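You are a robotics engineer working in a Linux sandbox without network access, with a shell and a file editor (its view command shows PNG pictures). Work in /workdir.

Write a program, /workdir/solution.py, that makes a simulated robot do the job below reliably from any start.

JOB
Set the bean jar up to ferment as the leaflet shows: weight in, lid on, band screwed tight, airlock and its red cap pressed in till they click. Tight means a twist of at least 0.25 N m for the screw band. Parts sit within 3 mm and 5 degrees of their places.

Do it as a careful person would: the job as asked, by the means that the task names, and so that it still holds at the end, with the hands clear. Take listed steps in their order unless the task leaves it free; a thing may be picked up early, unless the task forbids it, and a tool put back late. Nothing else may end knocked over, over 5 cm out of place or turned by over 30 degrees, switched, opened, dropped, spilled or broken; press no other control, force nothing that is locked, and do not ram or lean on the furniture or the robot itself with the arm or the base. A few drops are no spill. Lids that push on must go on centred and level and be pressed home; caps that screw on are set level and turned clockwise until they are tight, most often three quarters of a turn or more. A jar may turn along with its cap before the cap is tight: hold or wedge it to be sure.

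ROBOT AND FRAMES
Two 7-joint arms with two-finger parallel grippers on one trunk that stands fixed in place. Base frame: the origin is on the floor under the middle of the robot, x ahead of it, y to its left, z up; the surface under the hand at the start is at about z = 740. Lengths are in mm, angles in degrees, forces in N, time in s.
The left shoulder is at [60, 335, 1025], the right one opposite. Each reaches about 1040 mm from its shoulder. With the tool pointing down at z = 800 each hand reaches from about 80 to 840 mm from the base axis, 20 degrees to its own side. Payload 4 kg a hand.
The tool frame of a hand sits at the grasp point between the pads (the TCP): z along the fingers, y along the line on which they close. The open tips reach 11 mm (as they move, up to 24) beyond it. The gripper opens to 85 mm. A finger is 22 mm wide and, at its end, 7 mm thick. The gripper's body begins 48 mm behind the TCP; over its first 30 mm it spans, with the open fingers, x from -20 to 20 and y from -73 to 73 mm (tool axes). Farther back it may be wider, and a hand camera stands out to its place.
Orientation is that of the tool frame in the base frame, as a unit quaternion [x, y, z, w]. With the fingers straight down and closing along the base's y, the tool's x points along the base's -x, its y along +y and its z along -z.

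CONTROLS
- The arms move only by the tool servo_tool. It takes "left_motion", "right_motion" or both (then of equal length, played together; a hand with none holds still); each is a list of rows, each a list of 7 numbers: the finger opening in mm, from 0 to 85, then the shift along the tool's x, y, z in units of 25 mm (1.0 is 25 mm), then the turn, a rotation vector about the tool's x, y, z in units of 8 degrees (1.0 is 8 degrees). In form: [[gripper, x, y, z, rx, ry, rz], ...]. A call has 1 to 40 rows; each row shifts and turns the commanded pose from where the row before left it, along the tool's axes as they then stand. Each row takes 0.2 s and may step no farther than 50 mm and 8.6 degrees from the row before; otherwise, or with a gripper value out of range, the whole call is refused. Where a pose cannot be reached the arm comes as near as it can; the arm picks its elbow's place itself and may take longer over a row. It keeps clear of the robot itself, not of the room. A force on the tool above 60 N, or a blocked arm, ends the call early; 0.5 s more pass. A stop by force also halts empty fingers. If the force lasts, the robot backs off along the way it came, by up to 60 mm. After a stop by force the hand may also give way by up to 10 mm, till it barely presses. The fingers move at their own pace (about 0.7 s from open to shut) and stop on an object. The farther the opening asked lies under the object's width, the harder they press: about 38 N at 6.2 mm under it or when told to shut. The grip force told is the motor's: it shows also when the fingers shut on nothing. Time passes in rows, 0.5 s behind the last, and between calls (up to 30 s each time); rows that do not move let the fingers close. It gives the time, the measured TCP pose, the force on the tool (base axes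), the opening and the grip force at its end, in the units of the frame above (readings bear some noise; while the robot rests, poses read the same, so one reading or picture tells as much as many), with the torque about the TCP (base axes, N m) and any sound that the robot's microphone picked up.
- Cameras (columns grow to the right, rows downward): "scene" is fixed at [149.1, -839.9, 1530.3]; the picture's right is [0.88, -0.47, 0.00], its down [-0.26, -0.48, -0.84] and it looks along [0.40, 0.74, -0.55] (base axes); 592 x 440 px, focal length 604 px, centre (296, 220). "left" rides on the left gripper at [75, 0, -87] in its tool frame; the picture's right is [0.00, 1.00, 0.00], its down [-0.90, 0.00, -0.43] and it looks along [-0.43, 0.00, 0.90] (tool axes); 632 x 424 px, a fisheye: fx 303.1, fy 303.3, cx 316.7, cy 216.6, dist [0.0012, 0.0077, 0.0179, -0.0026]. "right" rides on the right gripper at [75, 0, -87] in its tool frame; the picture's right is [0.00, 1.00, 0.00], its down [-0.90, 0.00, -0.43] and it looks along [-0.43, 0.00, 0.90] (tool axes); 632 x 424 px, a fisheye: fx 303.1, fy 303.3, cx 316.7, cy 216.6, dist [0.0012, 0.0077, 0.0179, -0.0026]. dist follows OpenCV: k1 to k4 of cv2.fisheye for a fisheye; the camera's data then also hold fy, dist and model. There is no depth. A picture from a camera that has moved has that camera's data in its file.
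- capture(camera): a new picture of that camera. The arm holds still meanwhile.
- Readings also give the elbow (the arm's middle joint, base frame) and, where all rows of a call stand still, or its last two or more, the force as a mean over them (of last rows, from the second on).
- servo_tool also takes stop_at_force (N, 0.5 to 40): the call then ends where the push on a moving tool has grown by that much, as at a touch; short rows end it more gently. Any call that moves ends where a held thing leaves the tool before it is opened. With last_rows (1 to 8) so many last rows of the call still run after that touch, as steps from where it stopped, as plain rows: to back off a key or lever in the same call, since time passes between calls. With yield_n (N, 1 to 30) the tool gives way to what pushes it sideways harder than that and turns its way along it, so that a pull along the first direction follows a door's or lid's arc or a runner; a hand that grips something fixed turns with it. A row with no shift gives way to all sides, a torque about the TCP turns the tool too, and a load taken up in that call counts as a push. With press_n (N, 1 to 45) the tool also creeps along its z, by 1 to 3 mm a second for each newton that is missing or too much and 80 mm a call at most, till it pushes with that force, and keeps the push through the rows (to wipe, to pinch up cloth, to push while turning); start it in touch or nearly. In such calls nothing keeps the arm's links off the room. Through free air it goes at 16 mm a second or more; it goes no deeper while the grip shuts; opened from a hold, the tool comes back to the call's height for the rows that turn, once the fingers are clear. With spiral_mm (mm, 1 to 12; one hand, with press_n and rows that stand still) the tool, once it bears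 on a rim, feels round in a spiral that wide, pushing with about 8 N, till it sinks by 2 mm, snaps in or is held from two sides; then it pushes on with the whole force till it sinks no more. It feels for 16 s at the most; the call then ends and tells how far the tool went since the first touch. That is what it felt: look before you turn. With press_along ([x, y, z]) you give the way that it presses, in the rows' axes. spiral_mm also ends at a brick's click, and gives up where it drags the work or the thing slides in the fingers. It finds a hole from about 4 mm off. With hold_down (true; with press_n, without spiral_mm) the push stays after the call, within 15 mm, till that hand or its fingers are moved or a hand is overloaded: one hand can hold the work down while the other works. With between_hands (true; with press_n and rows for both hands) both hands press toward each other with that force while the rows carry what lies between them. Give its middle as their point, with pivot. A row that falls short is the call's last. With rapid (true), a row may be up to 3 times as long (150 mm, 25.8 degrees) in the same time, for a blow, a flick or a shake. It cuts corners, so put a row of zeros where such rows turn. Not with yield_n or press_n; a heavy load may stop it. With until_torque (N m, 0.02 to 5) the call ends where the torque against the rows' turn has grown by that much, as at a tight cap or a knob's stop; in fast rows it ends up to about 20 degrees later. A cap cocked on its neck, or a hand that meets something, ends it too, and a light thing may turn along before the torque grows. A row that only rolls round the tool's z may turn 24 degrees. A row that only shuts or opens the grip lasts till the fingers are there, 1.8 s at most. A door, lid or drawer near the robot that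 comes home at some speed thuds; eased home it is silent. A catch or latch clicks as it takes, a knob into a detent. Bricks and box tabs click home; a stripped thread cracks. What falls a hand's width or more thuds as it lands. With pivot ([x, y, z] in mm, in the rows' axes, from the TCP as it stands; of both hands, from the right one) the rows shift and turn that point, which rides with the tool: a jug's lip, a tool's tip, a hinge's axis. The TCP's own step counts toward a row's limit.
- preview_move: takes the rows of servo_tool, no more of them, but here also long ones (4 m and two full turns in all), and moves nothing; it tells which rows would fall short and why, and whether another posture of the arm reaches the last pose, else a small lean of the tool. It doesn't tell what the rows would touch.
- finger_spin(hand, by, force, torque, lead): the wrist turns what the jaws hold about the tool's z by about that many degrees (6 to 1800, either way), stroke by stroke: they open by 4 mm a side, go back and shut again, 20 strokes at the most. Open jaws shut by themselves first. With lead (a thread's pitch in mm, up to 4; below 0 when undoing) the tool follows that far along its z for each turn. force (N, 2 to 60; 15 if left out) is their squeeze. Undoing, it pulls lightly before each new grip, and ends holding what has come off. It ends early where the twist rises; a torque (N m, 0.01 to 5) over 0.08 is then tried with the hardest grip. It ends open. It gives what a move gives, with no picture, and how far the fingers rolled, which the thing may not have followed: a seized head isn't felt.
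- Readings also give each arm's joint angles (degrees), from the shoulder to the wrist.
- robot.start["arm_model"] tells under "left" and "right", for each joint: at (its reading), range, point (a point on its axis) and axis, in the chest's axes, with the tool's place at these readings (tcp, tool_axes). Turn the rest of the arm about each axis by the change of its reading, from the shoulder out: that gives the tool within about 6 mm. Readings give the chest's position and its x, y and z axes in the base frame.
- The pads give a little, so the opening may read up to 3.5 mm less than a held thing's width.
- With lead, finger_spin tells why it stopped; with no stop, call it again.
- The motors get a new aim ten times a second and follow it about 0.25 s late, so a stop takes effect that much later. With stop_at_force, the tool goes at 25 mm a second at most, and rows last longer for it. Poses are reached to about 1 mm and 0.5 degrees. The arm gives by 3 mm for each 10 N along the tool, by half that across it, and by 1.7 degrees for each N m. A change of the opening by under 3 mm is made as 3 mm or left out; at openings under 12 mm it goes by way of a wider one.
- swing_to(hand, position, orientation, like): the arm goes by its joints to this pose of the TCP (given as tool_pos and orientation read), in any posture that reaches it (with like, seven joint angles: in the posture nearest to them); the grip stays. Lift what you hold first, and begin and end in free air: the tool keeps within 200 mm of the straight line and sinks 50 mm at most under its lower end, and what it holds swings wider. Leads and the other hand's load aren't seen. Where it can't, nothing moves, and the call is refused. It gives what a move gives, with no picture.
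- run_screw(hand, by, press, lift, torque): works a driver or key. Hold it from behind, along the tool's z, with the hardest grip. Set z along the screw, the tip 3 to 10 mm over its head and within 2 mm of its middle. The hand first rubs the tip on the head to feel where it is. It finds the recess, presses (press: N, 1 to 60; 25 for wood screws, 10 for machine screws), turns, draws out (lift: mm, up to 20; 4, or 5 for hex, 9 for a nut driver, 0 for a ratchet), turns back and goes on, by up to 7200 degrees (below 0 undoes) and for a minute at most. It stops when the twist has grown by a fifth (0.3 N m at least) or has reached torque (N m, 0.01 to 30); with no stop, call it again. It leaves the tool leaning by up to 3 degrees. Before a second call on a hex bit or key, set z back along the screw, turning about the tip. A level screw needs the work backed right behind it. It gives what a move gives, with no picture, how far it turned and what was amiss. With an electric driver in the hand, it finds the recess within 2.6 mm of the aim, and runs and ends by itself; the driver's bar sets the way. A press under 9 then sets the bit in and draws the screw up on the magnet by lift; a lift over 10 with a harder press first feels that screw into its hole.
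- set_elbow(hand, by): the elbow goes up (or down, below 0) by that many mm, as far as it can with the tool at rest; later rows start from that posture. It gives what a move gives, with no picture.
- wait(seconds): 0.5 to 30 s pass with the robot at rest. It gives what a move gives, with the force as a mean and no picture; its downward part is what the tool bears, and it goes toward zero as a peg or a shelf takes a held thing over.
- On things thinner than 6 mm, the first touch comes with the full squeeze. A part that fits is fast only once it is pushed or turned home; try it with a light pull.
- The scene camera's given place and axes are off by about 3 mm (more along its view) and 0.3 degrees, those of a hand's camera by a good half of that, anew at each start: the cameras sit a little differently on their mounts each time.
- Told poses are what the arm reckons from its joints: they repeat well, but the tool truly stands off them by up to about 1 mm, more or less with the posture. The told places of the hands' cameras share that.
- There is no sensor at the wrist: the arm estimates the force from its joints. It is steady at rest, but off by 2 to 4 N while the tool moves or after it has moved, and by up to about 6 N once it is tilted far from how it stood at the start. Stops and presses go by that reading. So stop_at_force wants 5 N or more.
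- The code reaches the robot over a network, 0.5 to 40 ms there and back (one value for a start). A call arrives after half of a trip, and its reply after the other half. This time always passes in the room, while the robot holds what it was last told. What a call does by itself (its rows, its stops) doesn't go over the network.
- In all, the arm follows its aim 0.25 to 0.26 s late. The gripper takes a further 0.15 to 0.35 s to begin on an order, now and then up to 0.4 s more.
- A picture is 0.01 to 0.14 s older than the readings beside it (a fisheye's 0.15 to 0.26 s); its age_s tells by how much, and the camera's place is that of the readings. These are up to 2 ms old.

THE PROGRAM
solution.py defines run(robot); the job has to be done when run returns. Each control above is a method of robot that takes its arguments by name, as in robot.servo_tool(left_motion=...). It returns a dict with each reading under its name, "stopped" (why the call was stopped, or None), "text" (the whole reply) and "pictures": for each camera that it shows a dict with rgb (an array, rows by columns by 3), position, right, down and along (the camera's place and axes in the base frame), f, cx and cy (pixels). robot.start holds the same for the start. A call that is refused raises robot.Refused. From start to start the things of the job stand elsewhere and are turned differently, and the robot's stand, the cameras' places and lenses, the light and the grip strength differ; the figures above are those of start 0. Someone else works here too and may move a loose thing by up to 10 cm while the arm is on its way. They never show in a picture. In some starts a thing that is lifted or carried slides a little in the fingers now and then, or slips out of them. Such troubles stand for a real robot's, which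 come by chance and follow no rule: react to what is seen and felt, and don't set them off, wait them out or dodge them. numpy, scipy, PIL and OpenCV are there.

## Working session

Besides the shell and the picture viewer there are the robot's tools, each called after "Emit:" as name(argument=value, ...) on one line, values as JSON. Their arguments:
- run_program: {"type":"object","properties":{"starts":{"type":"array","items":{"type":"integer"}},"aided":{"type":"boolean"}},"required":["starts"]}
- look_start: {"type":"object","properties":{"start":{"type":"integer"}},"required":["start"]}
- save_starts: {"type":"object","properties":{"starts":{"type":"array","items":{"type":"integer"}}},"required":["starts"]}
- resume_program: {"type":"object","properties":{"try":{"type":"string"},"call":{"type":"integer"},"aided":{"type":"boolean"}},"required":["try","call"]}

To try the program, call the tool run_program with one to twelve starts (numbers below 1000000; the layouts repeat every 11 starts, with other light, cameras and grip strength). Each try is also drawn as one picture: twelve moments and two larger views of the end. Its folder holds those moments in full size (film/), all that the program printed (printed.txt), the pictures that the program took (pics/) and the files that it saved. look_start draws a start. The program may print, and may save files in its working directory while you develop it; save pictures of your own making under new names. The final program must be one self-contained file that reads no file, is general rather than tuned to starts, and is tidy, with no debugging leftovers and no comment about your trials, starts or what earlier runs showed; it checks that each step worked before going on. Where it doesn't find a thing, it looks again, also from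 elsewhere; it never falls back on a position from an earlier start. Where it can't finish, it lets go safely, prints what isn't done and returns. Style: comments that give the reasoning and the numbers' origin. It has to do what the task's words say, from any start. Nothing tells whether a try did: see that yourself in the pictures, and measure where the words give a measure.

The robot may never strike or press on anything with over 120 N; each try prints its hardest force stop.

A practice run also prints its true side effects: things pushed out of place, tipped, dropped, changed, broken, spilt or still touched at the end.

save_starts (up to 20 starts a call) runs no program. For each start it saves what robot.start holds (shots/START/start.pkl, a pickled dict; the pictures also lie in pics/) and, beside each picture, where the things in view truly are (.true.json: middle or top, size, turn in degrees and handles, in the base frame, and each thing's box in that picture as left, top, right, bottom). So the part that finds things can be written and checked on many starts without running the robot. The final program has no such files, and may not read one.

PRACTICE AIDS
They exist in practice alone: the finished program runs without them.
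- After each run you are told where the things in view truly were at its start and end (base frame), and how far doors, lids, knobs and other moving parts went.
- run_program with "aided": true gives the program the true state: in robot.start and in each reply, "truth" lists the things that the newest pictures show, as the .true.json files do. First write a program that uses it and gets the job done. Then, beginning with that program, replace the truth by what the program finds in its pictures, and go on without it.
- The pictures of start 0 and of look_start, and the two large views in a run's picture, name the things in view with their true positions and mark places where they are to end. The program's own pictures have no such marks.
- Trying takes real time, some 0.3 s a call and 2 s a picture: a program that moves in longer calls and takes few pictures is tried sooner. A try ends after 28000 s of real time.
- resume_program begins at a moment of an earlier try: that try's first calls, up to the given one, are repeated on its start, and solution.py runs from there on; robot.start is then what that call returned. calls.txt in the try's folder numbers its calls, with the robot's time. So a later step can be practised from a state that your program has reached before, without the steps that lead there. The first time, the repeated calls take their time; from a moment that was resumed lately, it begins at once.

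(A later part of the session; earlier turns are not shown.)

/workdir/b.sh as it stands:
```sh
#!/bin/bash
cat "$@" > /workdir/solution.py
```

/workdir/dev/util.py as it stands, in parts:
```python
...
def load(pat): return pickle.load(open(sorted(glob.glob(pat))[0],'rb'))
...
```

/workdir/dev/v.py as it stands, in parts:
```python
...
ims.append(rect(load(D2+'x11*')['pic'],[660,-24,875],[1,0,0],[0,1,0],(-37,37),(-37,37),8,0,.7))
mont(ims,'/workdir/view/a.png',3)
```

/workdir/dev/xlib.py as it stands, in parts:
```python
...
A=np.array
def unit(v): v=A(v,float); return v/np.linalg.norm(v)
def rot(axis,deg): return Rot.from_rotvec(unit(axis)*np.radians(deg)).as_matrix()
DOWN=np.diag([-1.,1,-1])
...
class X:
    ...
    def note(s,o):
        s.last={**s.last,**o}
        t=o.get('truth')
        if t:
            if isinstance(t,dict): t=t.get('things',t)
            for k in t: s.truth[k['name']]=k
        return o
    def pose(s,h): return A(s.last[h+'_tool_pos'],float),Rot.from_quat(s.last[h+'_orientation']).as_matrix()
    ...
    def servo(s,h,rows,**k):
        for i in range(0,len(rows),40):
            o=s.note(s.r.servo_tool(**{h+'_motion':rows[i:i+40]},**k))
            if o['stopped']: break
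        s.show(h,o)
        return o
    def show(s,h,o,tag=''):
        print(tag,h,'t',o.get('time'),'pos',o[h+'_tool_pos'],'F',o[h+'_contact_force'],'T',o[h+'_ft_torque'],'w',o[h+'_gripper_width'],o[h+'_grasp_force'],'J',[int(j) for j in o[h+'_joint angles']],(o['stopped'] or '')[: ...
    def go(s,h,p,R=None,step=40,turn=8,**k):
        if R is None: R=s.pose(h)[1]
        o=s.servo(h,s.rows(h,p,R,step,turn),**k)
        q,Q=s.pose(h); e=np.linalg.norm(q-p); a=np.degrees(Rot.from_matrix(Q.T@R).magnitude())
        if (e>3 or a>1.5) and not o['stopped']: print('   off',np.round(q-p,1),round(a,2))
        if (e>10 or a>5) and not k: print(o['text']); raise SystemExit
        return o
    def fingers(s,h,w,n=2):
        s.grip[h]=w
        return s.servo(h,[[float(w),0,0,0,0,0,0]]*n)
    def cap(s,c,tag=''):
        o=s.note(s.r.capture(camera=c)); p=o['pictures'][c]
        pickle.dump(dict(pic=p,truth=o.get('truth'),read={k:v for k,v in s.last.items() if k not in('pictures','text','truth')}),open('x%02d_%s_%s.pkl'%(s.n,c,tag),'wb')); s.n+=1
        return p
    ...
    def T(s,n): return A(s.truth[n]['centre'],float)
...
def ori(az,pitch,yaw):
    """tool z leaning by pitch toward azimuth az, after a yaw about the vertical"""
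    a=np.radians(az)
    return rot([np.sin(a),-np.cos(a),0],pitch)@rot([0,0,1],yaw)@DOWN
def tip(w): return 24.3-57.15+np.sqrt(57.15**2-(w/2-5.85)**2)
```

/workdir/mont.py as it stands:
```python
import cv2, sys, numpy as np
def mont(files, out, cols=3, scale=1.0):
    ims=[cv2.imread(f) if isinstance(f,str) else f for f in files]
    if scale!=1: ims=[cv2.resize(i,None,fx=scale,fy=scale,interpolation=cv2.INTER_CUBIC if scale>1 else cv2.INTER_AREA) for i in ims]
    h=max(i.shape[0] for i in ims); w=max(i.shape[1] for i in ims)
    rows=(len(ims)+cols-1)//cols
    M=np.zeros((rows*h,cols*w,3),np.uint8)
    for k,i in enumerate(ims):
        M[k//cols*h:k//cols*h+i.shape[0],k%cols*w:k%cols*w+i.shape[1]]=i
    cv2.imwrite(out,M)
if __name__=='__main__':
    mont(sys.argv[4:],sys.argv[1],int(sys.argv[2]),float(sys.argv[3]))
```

Emit:
run_program(starts=[9], aided=true)

```text
start 9: the program ran to its end; ended at 84 s after 67 calls; force stops 0; side effects: ferment jar is still touched; picture: runs/005_start9/film.png
truly, at the start (base frame, mm): bean jar middle [690.0, -15.0, 807.0], turned -83.0 degrees; pickle weight middle [704.0, 149.0, 761.0], turned -20.0 degrees; vented lid middle [732.0, 269.0, 759.0], turned 105.0 degrees; screw band middle [604.0, 129.0, 757.0], turned -35.0 degrees; airlock middle [575.0, -249.0, 764.0], turned 36.0 degrees; airlock cap middle [662.0, -168.0, 755.0], turned -97.0 degrees; pale green peg board middle [681.0, -252.0, 754.0], turned -97.0 degrees; pale green board middle [664.0, 195.0, 744.0], turned -78.0 degrees
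truly, at the end (base frame, mm): bean jar middle [491.0, -40.0, 808.0], turned -82.0 degrees; pickle weight middle [490.0, -40.0, 855.0], turned -20.0 degrees; vented lid middle [490.0, -40.0, 881.0], turned 105.0 degrees; screw band middle [604.0, 129.0, 757.0], turned -35.0 degrees; airlock middle [575.0, -249.0, 764.0], turned 36.0 degrees; airlock cap middle [662.0, -168.0, 755.0], turned -97.0 degrees; pale green peg board middle [681.0, -252.0, 754.0], turned -97.0 degrees; pale green board middle [664.0, 195.0, 744.0], turned -78.0 degrees
TRUE pickle weight [490.0, -41.0, 927.0] -20.0 0 [914.0, 940.0]
 left t 54.0 pos [489.9, -39.0, 919.7] F [-0.1, 0.0, -0.8] T [-0.09, 0.03, 0.15] w 14.4 33.8 J [38, 40, -4, 70, 3, 68, -97]  
 left t 59.2 pos [490.2, -39.6, 879.7] F [-0.1, -0.3, 2.5] T [-0.04, 0.05, -0.13] w 14.4 33.6 J [38, 43, -4, 73, 3, 63, -97] stopped in row 23 (left hand): the force on the tool changed by as much as was asked; the commanded pose now l 
    TRUE pickle weight [490.0, -40.0, 855.0] -20.0 0 [842.0, 868.0]
 left t 60.5 pos [490.5, -39.6, 879.8] F [1.3, -0.5, 0.2] T [-0.13, 0.02, -0.04] w 18.4 0.1 J [38, 43, -4, 73, 3, 63, -97]  
 left t 62.7 pos [489.1, -40.2, 950.7] F [-0.6, 0.3, -1.0] T [-0.13, 0.05, -0.05] w 19.2 0.1 J [38, 39, -3, 67, 2, 73, -97]  
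    TRUE pickle weight [489.0, -40.0, 855.0] -20.0 0 [842.0, 868.0]
 left t 65.5 pos [733.1, 269.4, 959.2] F [-0.1, -1.3, -0.5] T [-0.14, 0.01, -0.02] w 45.2 0.1 J [4, 59, 0, 25, 0, 95, -59]  
 left t 66.8 pos [731.8, 269.0, 831.1] F [-0.7, -0.8, -0.4] T [0.11, -0.01, 0.09] w 45.6 0.0 J [4, 62, -2, 42, 2, 75, -61]  
 left t 68.2 pos [732.2, 269.0, 781.8] F [-0.5, -1.2, 1.3] T [0.14, -0.05, -0.04] w 45.2 0.0 J [4, 65, -2, 45, 2, 69, -60]  
 left t 70.1 pos [732.3, 268.8, 781.8] F [-0.9, -1.1, 1.9] T [0.1, -0.03, -0.03] w 20.0 34.0 J [4, 65, -2, 45, 2, 69, -60]  
 left t 71.4 pos [731.8, 269.8, 830.0] F [0.6, -0.6, -1.2] T [0.07, 0.2, 0.17] w 20.0 33.8 J [4, 62, -2, 43, 1, 74, -61]  
 left t 72.9 pos [730.3, 268.4, 949.6] F [1.2, -0.4, -1.0] T [-0.03, 0.25, 0.03] w 20.0 34.1 J [4, 57, -1, 30, 1, 91, -60]  
 left t 76.7 pos [491.7, -40.0, 950.8] F [0.9, 0.4, -1.1] T [-0.01, 0.15, 0.01] w 20.0 34.2 J [38, 39, -3, 67, 2, 73, -96]  
    TRUE vented lid [492.0, -40.0, 929.0] 105.0 0 [917.0, 940.0]
 left t 77.9 pos [489.4, -39.7, 919.9] F [-0.7, -1.0, -0.2] T [0.19, 0.04, -0.07] w 20.0 34.0 J [38, 40, -3, 70, 2, 68, -96]  
 left t 80.9 pos [490.4, -40.9, 902.8] F [-0.5, 0.4, -0.4] T [-0.1, -0.01, -0.12] w 20.0 33.7 J [39, 42, -2, 71, 2, 66, -97] stopped in row 11 (left hand): the force on the tool changed by as much as was asked; the commanded pose now l 
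    TRUE vented lid [490.0, -40.0, 881.0] 105.0 0 [869.0, 892.0]
 left t 82.5 pos [490.1, -40.3, 902.7] F [0.0, -0.1, -1.0] T [-0.06, -0.04, -0.12] w 24.8 0.0 J [39, 41, -2, 71, 2, 66, -97]  
 left t 84.0 pos [489.2, -39.6, 950.7] F [-0.3, 0.5, -1.2] T [-0.14, -0.09, -0.05] w 24.8 0.1 J [39, 39, -2, 67, 2, 72, -96]  
    TRUE vented lid [490.0, -40.0, 881.0] 105.0 0 [869.0, 892.0]
```

```bash
cd /workdir; cut -c1-330 $(ls -d runs/*|tail -1)/printed.txt | head -52
```

```text
 right t 3.7 pos [450.4, -249.3, 1000.1] F [-0.8, 0.4, -0.2] T [-0.05, -0.29, -0.05] w 85.2 0.1 J [-7, 16, -24, 97, 7, 67, 35]  
 right t 6.4 pos [636.0, -93.3, 888.7] F [3.6, 1.1, 0.0] T [-0.17, 0.34, 0.27] w 85.2 0.2 J [-42, 84, -73, 112, -5, -14, 92]  
 right t 7.3 pos [635.1, -92.1, 830.7] F [3.6, 1.6, -0.2] T [-0.25, 0.2, 0.22] w 85.2 0.1 J [-42, 93, -71, 111, 0, -15, 94]  
 right t 11.4 pos [687.6, -19.1, 829.8] F [3.0, 0.1, -0.8] T [0.1, 0.19, 0.27] w 85.2 0.0 J [-29, 92, -72, 99, 0, -15, 91]  
 right t 13.6 pos [687.4, -19.1, 829.9] F [3.5, -0.1, -0.7] T [0.06, 0.3, 0.36] w 61.2 33.1 J [-29, 92, -72, 99, 0, -15, 91]  
 right t 14.9 pos [687.0, -18.8, 844.7] F [3.8, 1.1, -4.1] T [-0.18, 0.35, 0.39] w 61.2 33.7 J [-29, 90, -72, 100, -1, -15, 90]  
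 right t 16.4 pos [687.3, -19.0, 844.8] F [3.8, 1.1, -4.0] T [-0.18, 0.35, 0.39] w 61.2 33.7 J [-29, 90, -72, 100, -1, -15, 90]  
 right t 19.7 pos [486.6, -43.7, 845.0] F [3.4, 1.3, -5.2] T [0.09, 0.39, 0.13] w 61.2 34.4 J [-36, 97, -69, 137, 3, -48, 95]  
    TRUE bean jar [489.0, -39.0, 822.0] -83.0 0 [755.0, 890.0]
 right t 21.4 pos [487.8, -43.6, 830.3] F [0.9, -0.2, -1.6] T [-0.2, 0.37, 0.02] w 61.2 33.6 J [-37, 99, -67, 136, 5, -47, 95]  
 right t 23.6 pos [487.7, -43.9, 829.4] F [2.5, 0.9, 1.9] T [-0.34, 0.45, 0.11] w 85.2 0.0 J [-37, 99, -67, 136, 5, -47, 95]  
    TRUE bean jar [490.0, -40.0, 807.0] -83.0 0 [740.0, 875.0]
 right t 24.7 pos [480.1, -53.8, 813.7] F [2.9, 1.7, -0.8] T [0.03, 0.16, 0.07] w 85.2 0.1 J [-52, 122, -62, 130, 33, -30, 98]  {'the right upper arm leant on something, up to 15 N': ''}
 right t 25.8 pos [486.4, -46.1, 807.3] F [3.5, 0.7, 0.3] T [-0.05, 0.29, 0.32] w 85.2 0.0 J [-49, 120, -61, 128, 37, -32, 92]  {'the right upper arm leant on something, up to 20 N': ''}
 right t 27.9 pos [486.3, -46.1, 807.3] F [3.3, 1.5, 0.4] T [-0.1, 0.29, 0.28] w 61.2 33.5 J [-49, 120, -61, 128, 37, -32, 92]  
    TRUE bean jar [490.0, -40.0, 808.0] -83.0 0 [740.0, 875.0]
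 left t 31.5 pos [449.6, 199.6, 999.8] F [0.2, -0.7, 1.4] T [-0.02, -0.03, 0.15] w 85.2 0.1 J [0, 18, -24, 94, 7, 68, 33]  
 left t 35.0 pos [449.7, 200.1, 999.9] F [-0.4, -0.3, -0.6] T [0.0, -0.04, 0.1] w 85.2 0.0 J [16, 16, -1, 95, 0, 67, -73]  
 left t 37.7 pos [490.4, -39.7, 959.2] F [0.2, 0.0, -0.3] T [0.05, 0.02, 0.13] w 85.2 0.1 J [38, 39, -5, 66, 3, 74, -98]  
 left t 38.5 pos [489.3, -40.1, 919.3] F [0.4, 0.3, -1.6] T [-0.13, 0.07, -0.08] w 85.2 0.1 J [37, 41, -5, 70, 3, 69, -97]  
 left t 40.2 pos [489.7, -40.0, 959.9] F [0.1, -0.6, -0.7] T [0.11, 0.2, 0.03] w 85.2 0.1 J [38, 39, -5, 66, 3, 74, -97]  
 left t 42.4 pos [704.1, 149.2, 960.7] F [-0.1, 0.3, 0.3] T [-0.15, 0.12, -0.04] w 39.2 0.0 J [15, 57, -2, 28, 2, 93, -71]  
 left t 43.7 pos [704.7, 148.4, 829.7] F [0.5, -0.8, 0.6] T [0.12, 0.04, -0.07] w 39.2 0.1 J [15, 61, -2, 45, 2, 73, -71]  
 left t 45.0 pos [703.5, 149.3, 785.5] F [0.1, -0.4, -0.4] T [-0.06, -0.03, 0.05] w 39.2 0.0 J [14, 63, -3, 48, 3, 68, -71]  
 left t 47.1 pos [703.4, 149.2, 785.4] F [0.5, -0.5, -0.4] T [-0.08, -0.04, -0.01] w 14.4 33.9 J [14, 63, -3, 48, 3, 68, -71]  
 left t 48.2 pos [703.7, 149.1, 830.2] F [0.3, 0.2, -0.8] T [-0.11, 0.13, 0.08] w 14.4 33.2 J [14, 61, -3, 45, 2, 73, -72]  
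 left t 49.9 pos [704.1, 147.8, 949.7] F [-0.3, 0.3, -1.1] T [-0.14, -0.15, -0.04] w 14.4 34.0 J [15, 57, -2, 30, 2, 91, -71]  
 left t 52.8 pos [490.8, -40.8, 951.3] F [-0.2, -0.7, -1.2] T [0.13, -0.14, -0.03] w 14.4 33.5 J [38, 39, -4, 66, 3, 73, -97]  
    TRUE pickle weight [490.0, -41.0, 927.0] -20.0 0 [914.0, 940.0]
 left t 54.0 pos [489.9, -39.0, 919.7] F [-0.1, 0.0, -0.8] T [-0.09, 0.03, 0.15] w 14.4 33.8 J [38, 40, -4, 70, 3, 68, -97]  
 left t 59.2 pos [490.2, -39.6, 879.7] F [-0.1, -0.3, 2.5] T [-0.04, 0.05, -0.13] w 14.4 33.6 J [38, 43, -4, 73, 3, 63, -97] stopped in row 23 (left hand): the force on the tool changed by as much as was asked; the commanded pose now l 
    TRUE pickle weight [490.0, -40.0, 855.0] -20.0 0 [842.0, 868.0]
 left t 60.5 pos [490.5, -39.6, 879.8] F [1.3, -0.5, 0.2] T [-0.13, 0.02, -0.04] w 18.4 0.1 J [38, 43, -4, 73, 3, 63, -97]  
 left t 62.7 pos [489.1, -40.2, 950.7] F [-0.6, 0.3, -1.0] T [-0.13, 0.05, -0.05] w 19.2 0.1 J [38, 39, -3, 67, 2, 73, -97]  
    TRUE pickle weight [489.0, -40.0, 855.0] -20.0 0 [842.0, 868.0]
 left t 65.5 pos [733.1, 269.4, 959.2] F [-0.1, -1.3, -0.5] T [-0.14, 0.01, -0.02] w 45.2 0.1 J [4, 59, 0, 25, 0, 95, -59]  
 left t 66.8 pos [731.8, 269.0, 831.1] F [-0.7, -0.8, -0.4] T [0.11, -0.01, 0.09] w 45.6 0.0 J [4, 62, -2, 42, 2, 75, -61]  
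 left t 68.2 pos [732.2, 269.0, 781.8] F [-0.5, -1.2, 1.3] T [0.14, -0.05, -0.04] w 45.2 0.0 J [4, 65, -2, 45, 2, 69, -60]  
 left t 70.1 pos [732.3, 268.8, 781.8] F [-0.9, -1.1, 1.9] T [0.1, -0.03, -0.03] w 20.0 34.0 J [4, 65, -2, 45, 2, 69, -60]  
 left t 71.4 pos [731.8, 269.8, 830.0] F [0.6, -0.6, -1.2] T [0.07, 0.2, 0.17] w 20.0 33.8 J [4, 62, -2, 43, 1, 74, -61]  
 left t 72.9 pos [730.3, 268.4, 949.6] F [1.2, -0.4, -1.0] T [-0.03, 0.25, 0.03] w 20.0 34.1 J [4, 57, -1, 30, 1, 91, -60]  
 left t 76.7 pos [491.7, -40.0, 950.8] F [0.9, 0.4, -1.1] T [-0.01, 0.15, 0.01] w 20.0 34.2 J [38, 39, -3, 67, 2, 73, -96]  
    TRUE vented lid [492.0, -40.0, 929.0] 105.0 0 [917.0, 940.0]
 left t 77.9 pos [489.4, -39.7, 919.9] F [-0.7, -1.0, -0.2] T [0.19, 0.04, -0.07] w 20.0 34.0 J [38, 40, -3, 70, 2, 68, -96]  
 left t 80.9 pos [490.4, -40.9, 902.8] F [-0.5, 0.4, -0.4] T [-0.1, -0.01, -0.12] w 20.0 33.7 J [39, 42, -2, 71, 2, 66, -97] stopped in row 11 (left hand): the force on the tool changed by as much as was asked; the commanded pose now l 
    TRUE vented lid [490.0, -40.0, 881.0] 105.0 0 [869.0, 892.0]
 left t 82.5 pos [490.1, -40.3, 902.7] F [0.0, -0.1, -1.0] T [-0.06, -0.04, -0.12] w 24.8 0.0 J [39, 41, -2, 71, 2, 66, -97]  
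 left t 84.0 pos [489.2, -39.6, 950.7] F [-0.3, 0.5, -1.2] T [-0.14, -0.09, -0.05] w 24.8 0.1 J [39, 39, -2, 67, 2, 72, -96]  
    TRUE vented lid [490.0, -40.0, 881.0] 105.0 0 [869.0, 892.0]
```

```bash
cd /workdir; rm view/a.png; cat > dev/show.py <<'E'
# show.py RUN cols scale idx...   (idx of the x*.pkl pictures)
from util import *
D=sorted(glob.glob('/workdir/runs/%03d_*'%int(sys.argv[1])))[0]+'/'
ims=[]
for i in sys.argv[4:]:
    f=glob.glob(D+'x%02d_*'%int(i))[0]; im=np.ascontiguousarray(load(f)['pic']['rgb'][...,::-1])
    cv2.putText(im,f.split('/')[-1][:-4],(5,15),0,.5,(0,255,255),1); ims.append(im)
mont(ims,'/workdir/view/a.png',int(sys.argv[2]),float(sys.argv[3]))
E
cd dev; ls ../runs/005_start9/*.pkl | xargs -n1 basename | tr '\n' ' '; python3 show.py 5 3 .9 0 4 5 6 7 11 14 20 21
```

```text
x00_right_jar.pkl x01_right_jar.pkl x02_scene_.pkl x03_scene_.pkl x04_right_hold.pkl x05_scene_.pkl x06_left_rim.pkl x07_left_rim.pkl x08_left_over.pkl x09_left_held.pkl x10_left_held.pkl x11_left_held.pkl x12_right_side.pkl x13_left_in.pkl x14_right_side.pkl x15_left_after.pkl x16_right_side.pkl x17_left_over.pkl x18_left_held.pkl x19_left_held.pkl x20_left_held.pkl x21_right_side.pkl x22_left_in.pkl x23_right_side.pkl x24_left_after.pkl x25_right_side.pkl x26_scene_.pkl 
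```

View /workdir/view/a.png

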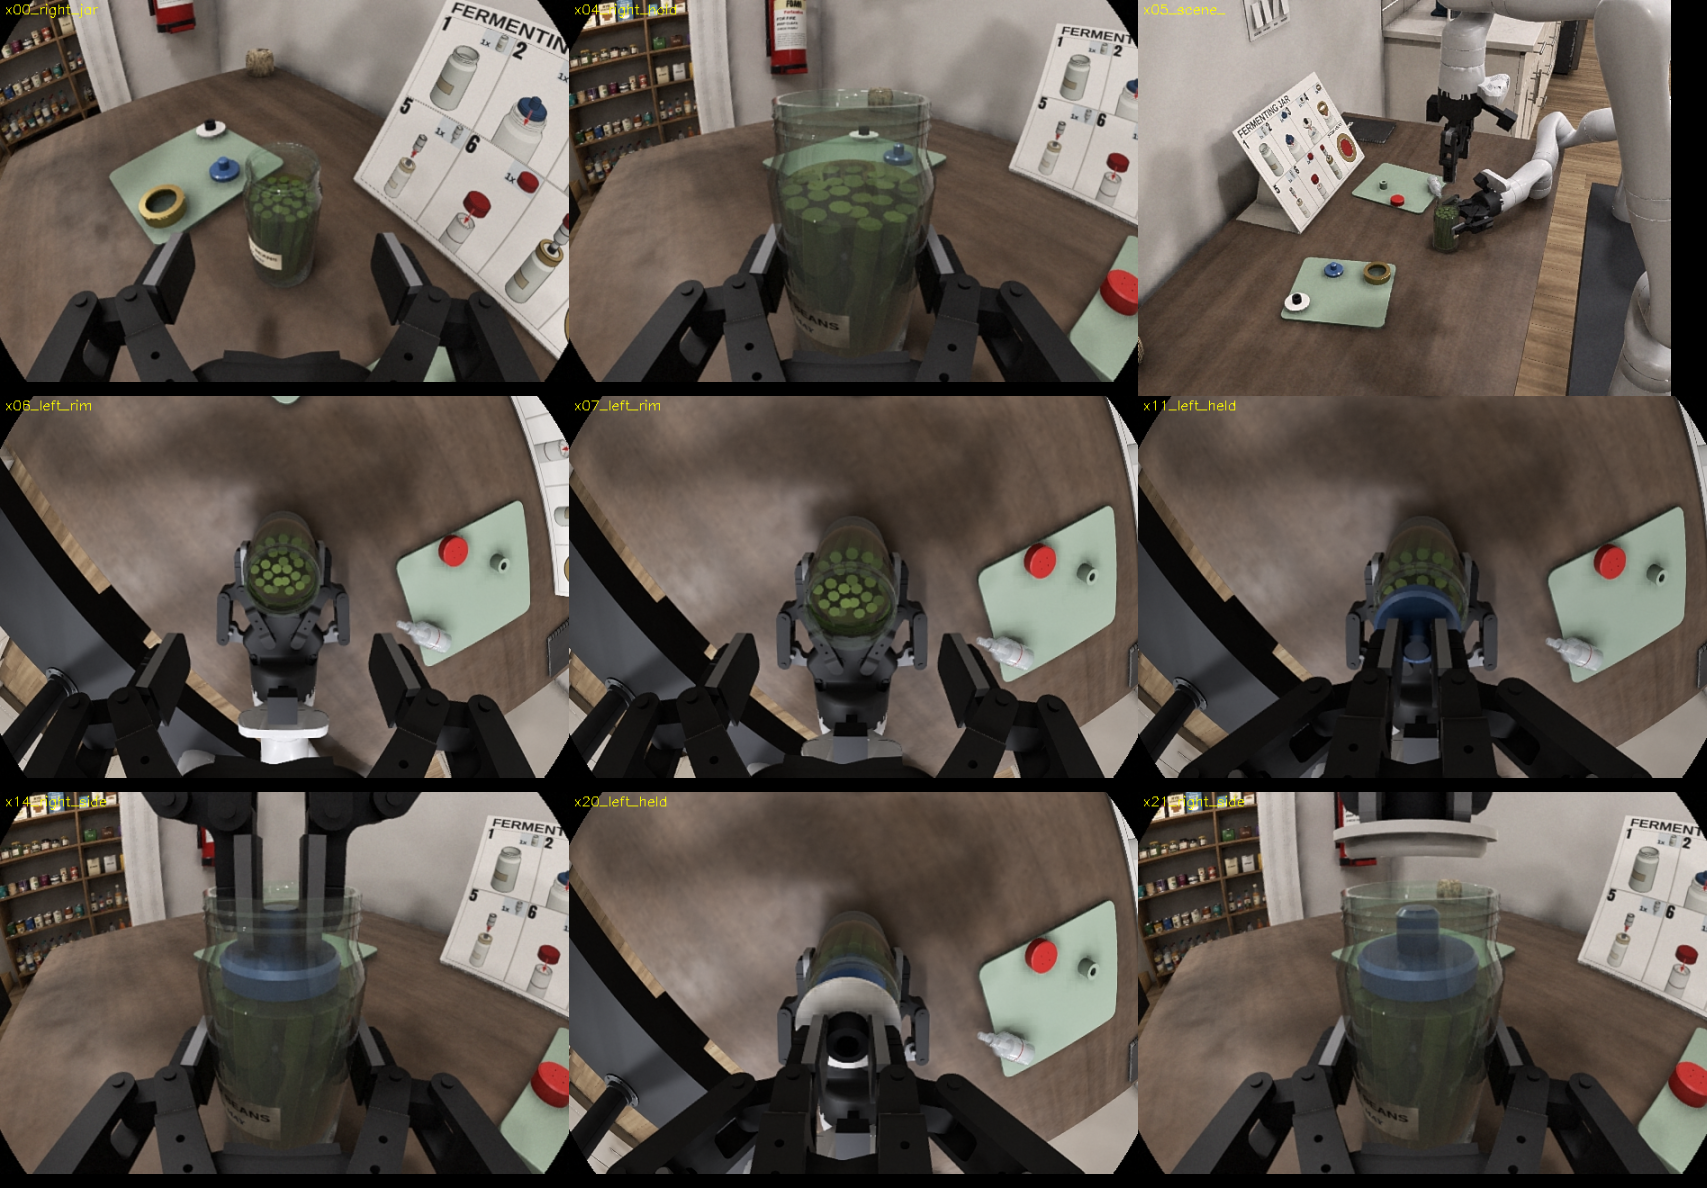

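```bash
cd /workdir; cat > dev/kin.py <<'E'
class Chain:
    def __init__(s, model, chest):
        s.at=A(model['at'],float); s.range=A(model['range'],float)
        s.point=A(model['point'],float)+chest; s.axis=A([unit(a) for a in model['axis']])
        s.tcp=A(model['tcp'],float)+chest; s.axes=Rot.from_matrix(A(model['tool_axes'],float).T).as_matrix()
        s.K=A([np.cross(np.eye(3),a) for a in s.axis]); s.K2=s.K@s.K
    def forward(s,q):
        t=np.radians(q-s.at); E=np.eye(3)+np.sin(t)[:,None,None]*s.K+(1-np.cos(t))[:,None,None]*s.K2
        R=np.eye(3); o=np.zeros(3); P=np.empty((7,3)); Ax=np.empty((7,3))
        for i in range(7):
            P[i]=R@s.point[i]+o; Ax[i]=R@s.axis[i]; R=R@E[i]; o=P[i]-R@s.point[i]
        return R@s.tcp+o,R@s.axes,P,Ax
    def solve(s,p,R,q,elbow=None,n=40):
        q=A(q,float)
        for it in range(n):
            p0,R0,P,Ax=s.forward(q)
            e=np.r_[p-p0,300*Rot.from_matrix(R@R0.T).as_rotvec()]
            J=np.vstack([np.cross(Ax,p0-P).T,300*Ax.T])
            if elbow is not None:
                Je=np.cross(Ax,P[3]-P).T; Je[:,3:]=0
                nrm=unit(np.cross(P[5]-P[1],P[3]-P[1]))
                J=np.vstack([J,nrm@Je]); e=np.r_[e,nrm@(elbow-P[3])]
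            if np.abs(e).max()<.3: return q
            d=np.degrees(J.T@np.linalg.solve(J@J.T+100*np.eye(len(e)),e))
            q+=d*min(1,25/np.abs(d).max())
        return None
E
cat > dev/k1.py <<'E'
from util import *
exec(open('xlib.py').read()); exec(open('kin.py').read())
d=pickle.load(open('../shots/9/start.pkl','rb'))
C={h:Chain(d['arm_model'][h],A(d['chest position'])) for h in('left','right')}
c=C['right']
print(c.forward(A([-49, 120, -61, 128, 37, -32, 92.]))[0], c.forward(A([-49, 120, -61, 128, 37, -32, 92.]))[2][3])
for h in C:
    print(np.round(C[h].forward(np.zeros(7))[2]),np.round(C[h].forward(np.zeros(7))[3],2), np.round(C[h].forward(np.zeros(7))[0]),np.round(C[h].forward(np.zeros(7))[1],2))
def elb(c,p,R,sw):
    S=c.point[1]; Wr=p-309*R[:,2]; d=np.linalg.norm(Wr-S); u=(Wr-S)/d
    a=(420.8**2-314.4**2+d*d)/2/d; r=np.sqrt(max(420.8**2-a*a,0)); up=unit(A([0,0,1.])-u*u[2])
    return S+a*u+r*rot(u,sw)@up
for az,pitch,p in((55,88,[486,-46,807]),(55,72,[486,-46,830]),(55,72,[720,-20,830]),(30,88,[500,-46,807]),(80,88,[500,-46,807])):
    R=ori(az,pitch,180+az); p=A(p,float)
    for sw in(0,20,40,60):
        for seed in([-20,40,-30,110,90,70,0],[-20,40,-30,110,-90,-70,0]):
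            q=c.solve(p,R,seed,elb(c,p,R,sw),80)
            print(az,pitch,sw,None if q is None else (np.round(q),np.round(c.forward(q)[2][3])))
E
cd dev; python3 k1.py
```

```text
[488.13642721 -44.32435242 800.58092418] [ 294.47204821 -612.72649464  819.33569613]
[[  60.  330.  897.]
 [  60.  335. 1025.]
 [  60.  342. 1235.]
 [  60.  336. 1446.]
 [  60.  329. 1654.]
 [  60.  329. 1760.]
 [  60.  329. 1927.]] [[ 0.  0. -1.]
 [-0.  1.  0.]
 [-0. -0.  1.]
 [-0.  1. -0.]
 [-0.  0.  1.]
 [-0.  1.  0.]
 [-0. -0.  1.]] [  60.  329. 2069.] [[-1.  0. -0.]
 [-0. -1. -0.]
 [-0. -0.  1.]]
[[  60. -330.  897.]
 [  60. -335. 1025.]
 [  60. -342. 1235.]
 [  60. -335. 1446.]
 [  60. -329. 1654.]
 [  60. -329. 1760.]
 [  60. -329. 1928.]] [[ 0.  0.  1.]
 [ 0.  1.  0.]
 [ 0. -0. -1.]
 [ 0.  1.  0.]
 [ 0.  0. -1.]
 [ 0.  1. -0.]
 [ 0.  0. -1.]] [  60. -329. 2070.] [[-1. -0. -0.]
 [ 0. -1. -0.]
 [-0. -0.  1.]]
55 88 0 (array([   8.,   82.,    2.,  130.,   51., -110.,   23.]), array([ 473., -275., 1085.]))
55 88 0 (array([   8.,   82.,    2.,  130.,   51., -110.,   23.]), array([ 473., -275., 1085.]))
55 88 20 (array([  -6.,   84.,  -14.,  130.,  237.,   94., -145.]), array([ 475., -383., 1071.]))
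55 88 20 (array([ -6.,  84., -14., 130.,  57., -94.,  35.]), array([ 475., -383., 1071.]))
55 88 40 (array([ -20.,   90.,  -28.,  129.,  239.,   78., -134.]), array([ 453., -480., 1030.]))
55 88 40 (array([-20.,  90., -28., 129.,  59., -78.,  46.]), array([ 453., -480., 1030.]))
55 88 60 (array([ -32.,   98.,  -41.,  129.,  238.,   61., -123.]), array([ 410., -557.,  967.]))
55 88 60 (array([-32.,  98., -41., 129.,  58., -61.,  57.]), array([ 410., -557.,  967.]))
55 72 0 (array([ 11.,  62.,   2., 139.,  43., -88.,  14.]), array([ 428., -266., 1219.]))
55 72 0 (array([ 11.,  62.,   2., 139.,  43., -88.,  14.]), array([ 428., -266., 1219.]))
55 72 20 (array([  -6.,   65.,  -19.,  138.,  221.,   75., -151.]), array([ 439., -373., 1202.]))
55 72 20 (array([ -6.,  65., -19., 138.,  41., -75.,  29.]), array([ 439., -373., 1202.]))
55 72 40 (array([ -20.,   73.,  -37.,  138.,  215.,   63., -134.]), array([ 436., -470., 1152.]))
55 72 40 (array([-20.,  73., -37., 138.,  35., -63.,  46.]), array([ 436., -470., 1152.]))
55 72 60 (array([ -30.,   84.,  -52.,  137.,  204.,   53., -114.]), array([ 418., -545., 1074.]))
55 72 60 (array([-30.,  84., -52., 137.,  24., -53.,  66.]), array([ 418., -545., 1074.]))
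55 72 0 (array([  9.,  63.,   1.,  94.,  55., -59., -20.]), array([ 432., -279., 1216.]))
55 72 0 (array([  9.,  63.,   1.,  94.,  55., -59., -20.]), array([ 432., -279., 1216.]))
55 72 20 (array([ -5.,  66., -20.,  94.,  59., -45.,  -9.]), array([ 441., -368., 1200.]))
55 72 20 (array([ -5.,  66., -20.,  94.,  59., -45.,  -9.]), array([ 441., -368., 1200.]))
55 72 40 (array([-16.,  72., -40.,  93.,  60., -30.,   5.]), array([ 443., -446., 1156.]))
55 72 40 (array([-16.,  72., -40.,  93.,  60., -30.,   5.]), array([ 443., -446., 1156.]))
55 72 60 (array([ -24.,   82.,  -58.,   93.,  228.,   17., -150.]), array([ 438., -505., 1088.]))
55 72 60 (array([-24.,  82., -58.,  93.,  48., -17.,  30.]), array([ 437., -505., 1088.]))
30 88 0 (array([  38.,   86.,    1.,  135.,  170.,  128., -188.]), array([ 394.,  -75., 1057.]))
30 88 0 (array([  38.,   86.,    1.,  135.,  -10., -128.,   -8.]), array([ 394.,  -75., 1057.]))
30 88 20 (array([  23.,   88.,  -13.,  135.,  187.,  129., -162.]), array([ 448., -169., 1044.]))
30 88 20 (array([  23.,   88.,  -13.,  135.,    7., -129.,   18.]), array([ 448., -169., 1044.]))
30 88 40 (array([   9.,   93.,  -26.,  134.,  203.,  123., -138.]), array([ 476., -267., 1005.]))
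30 88 40 (array([   9.,   93.,  -26.,  134.,   23., -123.,   41.]), array([ 476., -267., 1005.]))
30 88 60 (array([  -3.,  101.,  -38.,  134.,  214.,  114., -118.]), array([ 472., -358.,  946.]))
30 88 60 (array([  -3.,  101.,  -38.,  134.,   34., -114.,   62.]), array([ 472., -358.,  945.]))
80 88 0 (array([ -2.,  75.,   1., 108.,  83., -90.,   3.]), array([ 467., -351., 1131.]))
80 88 0 (array([ -2.,  75.,   1., 108.,  83., -90.,   3.]), array([ 467., -351., 1132.]))
80 88 20 (array([-16.,  78., -17., 108.,  91., -72.,   5.]), array([ 453., -448., 1117.]))
80 88 20 (array([-16.,  78., -17., 108.,  91., -72.,   5.]), array([ 453., -448., 1117.]))
80 88 40 (array([-28.,  84., -33., 107., 100., -54.,   3.]), array([ 426., -533., 1073.]))
80 88 40 (array([-28.,  84., -33., 107., 100., -54.,   3.]), array([ 426., -533., 1073.]))
80 88 60 (array([-38.,  93., -49., 107., 114., -36.,  -4.]), array([ 387., -595., 1006.]))
80 88 60 (array([-38.,  93., -49., 107., 114., -36.,  -4.]), array([ 386., -595., 1006.]))
```

```bash
cd /workdir; cat >> dev/kin.py <<'E'
def elb(c,p,R,sw):
    S=c.point[1]; Wr=p-309*R[:,2]; d=np.linalg.norm(Wr-S); u=(Wr-S)/d
    a=(420.8**2-314.4**2+d*d)/2/d; r=np.sqrt(max(420.8**2-a*a,0)); up=unit(A([0,0,1.])-u*u[2])
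    return S+a*u+r*rot(u,-sw*np.sign(S[1]))@up
def post(c,p,R,sw=15):
    p=A(p,float); q=c.solve(p,R,[0,40,-15,100,0,30,0],elb(c,p,R,sw),80)
    wrap=lambda q:(q+180)%360-180
    q=wrap(q); q2=wrap(q*[1,1,1,1,1,-1,1]+[0,0,0,0,180,0,180])
    return min((q,q2),key=lambda q:max(abs(q[4])+40,abs(q[6])))
def swing(x,h,p,R,sw=15):
    c=Chain(x.model[h],A([0,0,1024.8])); q=post(c,p,R,sw); print('like',np.round(q))
    o=x.note(x.r.swing_to(hand=h,position=[float(v) for v in p],orientation=Rot.from_matrix(R).as_quat().tolist(),like=q.tolist())); x.show(h,o,'swing'); return o
E
python3 - <<'E'
import pickle
d=pickle.load(open('/workdir/shots/9/start.pkl','rb'))
open('/workdir/dev/model9.py','w').write('X.model='+repr(d['arm_model'])+'\n')
E
cat > dev/e4.py <<'E'
def run(robot):
    x=X(robot); Z=A([0,0,1.])
    h='left'
    p0=x.pose(h)[0]; c=p0.copy()
    for d in ([0,0,0],[0,0,0],[.5,0,0],[.5,0,0],[.5,0,0],[.5,0,0],[0,.5,0],[0,.5,0],[0,.5,0],[0,.5,0],[20,0,0],[0,0,0],[-20,0,0],[0,0,0],[0,-20,0],[0,20,0],[0,0,-20],[0,0,20],[-2,-2,0],[0,0,0]):
        c=c+d; o=x.note(robot.servo_tool(left_motion=[[85,*(DOWN.T@A(d)/25).tolist(),0,0,0]])); print(d,np.round(x.pose(h)[0]-c,1),o['left_orientation'],o['left_contact_force'])
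    J=x.T('bean jar'); W=A([490,-40,0.]); az=70
    h='right'; u=A([np.cos(np.radians(az)),np.sin(np.radians(az)),0])
    R=ori(az,72,180+az); g=A([J[0],J[1],830])-5*u
    swing(x,h,g-90*u+90*Z,R)
    x.go(h,g-90*u,R); x.go(h,g,R,step=15); x.fingers(h,0,1)
    x.go(h,g+15*Z,R,step=5)
    g2=A([W[0],W[1],830])-5*u
    x.go(h,g2+15*Z,R,step=15)
    x.go(h,g2,R,step=3); x.fingers(h,85,1); x.cap('scene'); x.P('bean jar')
    J=x.T('bean jar')
    R=ori(az,88,180+az); g=A([J[0],J[1],808])-7*u
    x.go(h,g-10*u+5*Z,R,step=10); x.go(h,g,R,step=5); x.fingers(h,0,1); x.cap('scene'); x.P('bean jar')
    J=x.T('bean jar')
    h='left'; R=ori(0,0,az+180)
    swing(x,h,[450,200,1000],R)
    for n,w,zt,zend in (('pickle weight',14,761,843+13),('vented lid',20,758,875+6)):
        t=x.T(n); x.grip[h]=w+25
        x.go(h,[t[0],t[1],960],R); x.go(h,[t[0],t[1],830],R)
        x.go(h,[t[0],t[1],zt+tip(w)],R,step=15); x.fingers(h,0,1)
        x.go(h,[t[0],t[1],950],R,step=25)
        x.go(h,[J[0],J[1],950],R,step=25)
        x.go(h,[J[0],J[1],920],R,step=15)
        x.go(h,[J[0],J[1],zend+tip(w)-6],R,step=2,stop_at_force=6)
        x.fingers(h,w+5,3); x.go(h,[J[0],J[1],950],R,step=10); x.cap(h,'after'); x.P(n)
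    n='screw band'; t=x.T(n); x.grip[h]=85; w=61
    x.go(h,[t[0],t[1],950],R); x.go(h,[t[0],t[1],830],R); x.cap(h,'band')
    x.go(h,[t[0],t[1],752+tip(w)],R,step=15); x.fingers(h,0,1)
    x.go(h,[t[0],t[1],950],R,step=25); x.cap(h,'held')
    x.go(h,[J[0],J[1],950],R,step=25); x.go(h,[J[0],J[1],925],R,step=10); x.cap(h,'held'); x.P(n)
    x.go(h,[J[0],J[1],905],R,step=10); x.cap(h,'held'); x.cap('right','side'); x.P(n)
    x.go(h,[J[0],J[1],880],R,step=2,stop_at_force=6); x.cap('right','side'); x.P(n,'vented lid')
E
./b.sh dev/xlib.py dev/kin.py dev/model9.py dev/e4.py
cat > last.sh <<'E'
#!/bin/bash
cut -c1-${2:-260} $(ls -d /workdir/runs/*|tail -1)/printed.txt | head -${1:-60}
E
chmod +x last.sh
```

```text
(no output)
```

Emit:
run_program(starts=[9], aided=true)

```text
start 9: the program ran to its end; ended at 112 s after 71 calls; force stops 0; side effects: ferment jar is still touched; ferment band is still touched; picture: runs/006_start9/film.png
truly, at the start (base frame, mm): bean jar middle [690.0, -15.0, 807.0], turned -83.0 degrees; pickle weight middle [704.0, 149.0, 761.0], turned -20.0 degrees; vented lid middle [732.0, 269.0, 759.0], turned 105.0 degrees; screw band middle [604.0, 129.0, 757.0], turned -35.0 degrees; airlock middle [575.0, -249.0, 764.0], turned 36.0 degrees; airlock cap middle [662.0, -168.0, 755.0], turned -97.0 degrees; pale green peg board middle [681.0, -252.0, 754.0], turned -97.0 degrees; pale green board middle [664.0, 195.0, 744.0], turned -78.0 degrees
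truly, at the end (base frame, mm): bean jar middle [491.0, -40.0, 808.0], turned -82.0 degrees; pickle weight middle [676.0, 218.0, 761.0], turned -19.0 degrees; vented lid middle [491.0, -40.0, 881.0], turned 104.0 degrees; screw band middle [491.0, -40.0, 878.0], turned -33.0 degrees; airlock middle [575.0, -249.0, 764.0], turned 36.0 degrees; airlock cap middle [662.0, -168.0, 755.0], turned -97.0 degrees; pale green peg board middle [681.0, -252.0, 754.0], turned -97.0 degrees; pale green board middle [664.0, 195.0, 744.0], turned -78.0 degrees
3, 67, -26, 45, 25, 71, -86]  
 left t 85.2 pos [732.1, 268.8, 950.1] F [-0.2, -0.2, -1.2] T [-0.09, -0.05, 0.04] w 19.2 33.4 J [0, 60, -26, 27, 23, 94, -82]  
 left t 89.0 pos [490.9, -38.3, 949.7] F [0.7, 1.4, 0.1] T [-0.34, 0.0, 0.0] w 19.2 33.8 J [25, 43, -30, 66, 21, 75, -124]  
 left t 89.9 pos [490.0, -41.4, 920.2] F [0.6, 0.6, -0.6] T [-0.12, 0.03, 0.06] w 19.2 33.3 J [25, 44, -29, 70, 21, 70, -125]  
 left t 92.8 pos [491.3, -40.8, 903.3] F [-1.1, -0.2, 0.7] T [-0.07, -0.13, 0.17] w 19.2 33.9 J [25, 45, -29, 71, 21, 68, -125] stopped in row 11 (left hand): the force on the tool changed by as much as was asked; the commanded pose now l 
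 left t 94.3 pos [490.8, -39.8, 903.3] F [-0.4, -0.7, 0.0] T [0.03, -0.08, 0.07] w 25.2 0.2 J [25, 45, -29, 71, 21, 68, -125]  
 left t 95.9 pos [491.2, -40.6, 950.2] F [-0.1, -0.1, -1.5] T [-0.01, -0.1, 0.01] w 25.2 0.0 J [26, 42, -29, 66, 20, 75, -123]  
    TRUE vented lid [491.0, -40.0, 881.0] 105.0 0 [869.0, 892.0]
 left t 97.7 pos [604.7, 129.1, 950.5] F [-0.1, -0.8, -0.4] T [-0.04, 0.08, 0.05] w 85.2 0.1 J [6, 44, -28, 63, 20, 77, -102]  
 left t 99.0 pos [603.4, 128.4, 829.4] F [0.1, 1.2, -0.2] T [-0.24, 0.01, 0.16] w 85.2 0.0 J [6, 51, -26, 73, 23, 60, -106]  
 left t 100.3 pos [604.7, 128.8, 770.8] F [1.4, 1.0, 0.0] T [-0.22, 0.17, 0.08] w 85.2 0.0 J [7, 56, -25, 75, 26, 54, -108]  
 left t 102.2 pos [604.5, 129.0, 770.9] F [1.1, 0.9, -0.5] T [-0.21, 0.14, 0.04] w 60.8 33.2 J [7, 56, -25, 75, 26, 54, -108]  
 left t 104.3 pos [604.2, 129.6, 950.6] F [0.8, -0.3, -1.3] T [-0.03, 0.09, -0.03] w 60.8 33.6 J [6, 44, -29, 63, 20, 76, -103]  
 left t 106.6 pos [491.6, -39.8, 949.0] F [-0.6, 1.1, -0.3] T [-0.37, -0.08, 0.19] w 60.8 33.3 J [26, 42, -28, 66, 19, 75, -123]  
 left t 107.8 pos [490.8, -40.7, 925.6] F [0.6, 0.5, 0.4] T [-0.16, 0.1, 0.29] w 60.8 33.7 J [25, 44, -29, 68, 21, 72, -124]  
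    TRUE screw band [491.0, -41.0, 912.0] -35.0 0 [902.0, 921.0]
 left t 109.0 pos [491.0, -39.7, 904.0] F [-0.6, 0.5, 0.1] T [-0.24, -0.19, 0.19] w 60.8 33.6 J [26, 45, -28, 70, 21, 69, -125]  
    TRUE screw band [491.0, -40.0, 890.0] -34.0 0 [881.0, 900.0]
 left t 111.8 pos [491.3, -39.4, 891.4] F [0.5, -0.9, 0.5] T [-0.06, -0.06, 0.1] w 60.4 33.5 J [26, 45, -28, 72, 21, 67, -125] stopped in row 11 (left hand): the force on the tool changed by as much as was asked; the commanded pose now l 
    TRUE screw band [491.0, -40.0, 878.0] -33.0 0 [868.0, 887.0]
    TRUE vented lid [491.0, -40.0, 880.0] 104.0 0 [869.0, 892.0]
```

```bash
cd /workdir; ./last.sh 38
```

```text
[0, 0, 0] [0.  0.  0.1] [0.0, 1.0, 0.0, 0.0] [-0.1, 0.2, -0.1]
[0, 0, 0] [0. 0. 0.] [0.0, 1.0, 0.0, 0.0] [0.0, 0.2, -0.1]
[0.5, 0, 0] [-0.5  0.   0. ] [0.0, 1.0, 0.0, 0.0] [0.0, 0.0, 0.0]
[0.5, 0, 0] [0.  0.3 0. ] [0.0, 1.0, 0.0, 0.0] [0.0, -0.4, 0.2]
[0.5, 0, 0] [-0.5  0.3 -0.1] [0.0, 1.0, 0.0, 0.0] [-0.2, -0.3, 0.2]
[0.5, 0, 0] [-0.1  0.6 -0.2] [0.0, 1.0, 0.0, 0.0] [-0.1, 0.0, -0.4]
[0, 0.5, 0] [-0.2  0.1 -0.3] [0.0, 1.0, 0.0, 0.0] [-0.1, -0.1, -0.1]
[0, 0.5, 0] [-0.2 -0.4 -0.3] [0.0, 1.0, 0.0, 0.0] [0.2, -0.1, -0.3]
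[0, 0.5, 0] [-0.5 -0.2 -0.1] [0.0, 1.0, 0.0, 0.0] [0.0, -0.8, 0.0]
[0, 0.5, 0] [-0.4 -0.7  0. ] [0.0, 1.0, 0.0, 0.0] [0.3, -0.8, 0.2]
[20, 0, 0] [-0.3  0.1 -0.9] [0.0, 1.0, 0.0, -0.001] [-1.4, -0.3, -0.7]
[0, 0, 0] [-0.5  0.3 -0.7] [0.0, 1.0, 0.0, 0.0] [-1.6, -0.3, -0.9]
[-20, 0, 0] [-0.2  0.4 -0.1] [0.0, 1.0, 0.0, 0.001] [0.8, 0.0, -1.0]
[0, 0, 0] [ 0.   0.4 -0.1] [0.0, 1.0, 0.0, 0.0] [0.5, -0.1, -1.1]
[0, -20, 0] [-0.4  0.3 -0.2] [0.0, 1.0, 0.001, 0.0] [0.4, 0.9, -1.2]
[0, 20, 0] [-0.3  0.4 -0.3] [0.0, 1.0, -0.001, 0.0] [-0.5, -0.5, -0.1]
[0, 0, -20] [-0.4  0.   0.4] [0.0, 1.0, 0.0, 0.0] [0.8, 0.3, 0.7]
[0, 0, 20] [-0.9  0.6  0.2] [0.0, 1.0, -0.001, 0.001] [0.7, -0.5, -1.5]
[-2, -2, 0] [-0.6  0.4 -0.3] [0.0, 1.0, 0.0, 0.0] [1.0, -0.8, -0.8]
[0, 0, 0] [-0.5  0.4 -0.2] [0.0, 1.0, 0.0, 0.0] [0.8, -0.8, -0.8]
like [-17.  54. -17.  95.  96. -56. -34.]
swing right t 26.4 pos [657.2, -104.5, 919.9] F [3.2, 1.8, 1.2] T [-0.34, 0.43, 0.23] w 85.2 0.1 J [-17, 54, -17, 95, 96, -55, -34]  
 right t 27.5 pos [658.4, -104.6, 830.4] F [2.9, 2.4, 0.9] T [-0.27, 0.35, 0.1] w 85.2 0.0 J [-16, 65, -17, 92, 93, -55, -24]  
 right t 29.4 pos [688.2, -18.9, 829.1] F [4.3, -0.5, 1.2] T [-0.37, 0.35, 0.41] w 85.2 0.0 J [-8, 67, -20, 86, 87, -48, -26]  
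 right t 31.2 pos [688.6, -19.0, 829.0] F [2.8, 0.6, 2.2] T [-0.44, 0.41, 0.2] w 61.2 33.9 J [-8, 67, -20, 86, 87, -48, -26]  
 right t 32.5 pos [688.3, -19.7, 844.5] F [2.9, 1.0, -4.8] T [-0.26, 0.27, 0.07] w 61.2 33.3 J [-8, 65, -20, 87, 88, -48, -28]  
 right t 35.9 pos [488.4, -45.7, 845.1] F [3.3, 1.5, -5.1] T [-0.35, 0.3, 0.26] w 61.2 34.0 J [-14, 60, -21, 126, 68, -56, 11]  
 right t 37.6 pos [488.4, -44.7, 830.8] F [1.8, 0.8, -2.9] T [-0.56, 0.32, 0.19] w 61.2 33.9 J [-14, 62, -20, 126, 66, -57, 14]  
 right t 38.9 pos [488.0, -44.3, 830.7] F [2.0, 1.4, 0.5] T [-0.39, 0.24, 0.17] w 85.2 0.0 J [-14, 62, -20, 126, 66, -57, 14]  
    TRUE bean jar [491.0, -41.0, 807.0] -82.0 0 [740.0, 875.0]
 right t 40.0 pos [485.6, -57.2, 812.9] F [3.1, 1.8, -1.4] T [-0.05, 0.22, 0.34] w 85.2 0.0 J [-20, 79, -20, 119, 79, -70, 20]  
 right t 41.2 pos [487.6, -47.9, 808.3] F [2.8, 0.6, 0.5] T [-0.29, 0.21, 0.21] w 85.2 0.2 J [-18, 80, -20, 118, 78, -71, 21]  
 right t 42.8 pos [488.3, -47.9, 808.5] F [4.2, 0.7, 0.5] T [-0.25, 0.25, 0.26] w 61.2 33.0 J [-18, 80, -20, 118, 78, -71, 21]  
    TRUE bean jar [491.0, -40.0, 808.0] -82.0 0 [740.0, 875.0]
like [  -8.   21.  -37.   95.   13.   69. -101.]
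swing left t 55.7 pos [449.7, 199.7, 1000.4] F [-0.1, -0.9, 0.5] T [0.01, 0.06, 0.21] w 85.2 0.0 J [-7, 20, -35, 94, 12, 69, -100]  
 left t 57.7 pos [704.0, 149.8, 959.2] F [-0.3, 0.5, 0.3] T [-0.15, -0.06, 0.01] w 39.2 0.0 J [9, 59, -26, 28, 22, 94, -92]  
 left t 59.1 pos [705.0, 149.9, 831.3] F [-0.7, -0.6, 0.4] T [-0.1, -0.13, -0.08] w 39.2 0.1 J [7, 63, -26, 45, 24, 75, -96]  
```

```bash
cd /workdir; cat > dev/e5.py <<'E'
def run(robot):
    x=X(robot); h='left'; x.grip={'left':0,'right':0}
    tot=0
    for k in range(3):
        for i in range(12):
            o=x.servo(h,[[0,0,0,0,0,0,1]]*3,press_n=6,until_torque=0.8); tot+=24
            print('   ',tot,'right T',o['right_ft_torque'],o['right_contact_force']); 
            if i%3==2 or o['stopped']: x.cap('right','s'); x.P('screw band','bean jar')
            if o['stopped']: print(o['text']); return
        p,R=x.pose(h)
        x.fingers(h,75,1)
        x.servo(h,[[75,0,0,0,0,0,-3]]*12)
        x.fingers(h,0,1)
E
./b.sh dev/xlib.py dev/kin.py dev/model9.py dev/e5.py; tail -3 runs/006_start9/calls.txt
```

```text
69 109.1 s capture
70 111.8 s servo_tool
71 111.8 s capture
```

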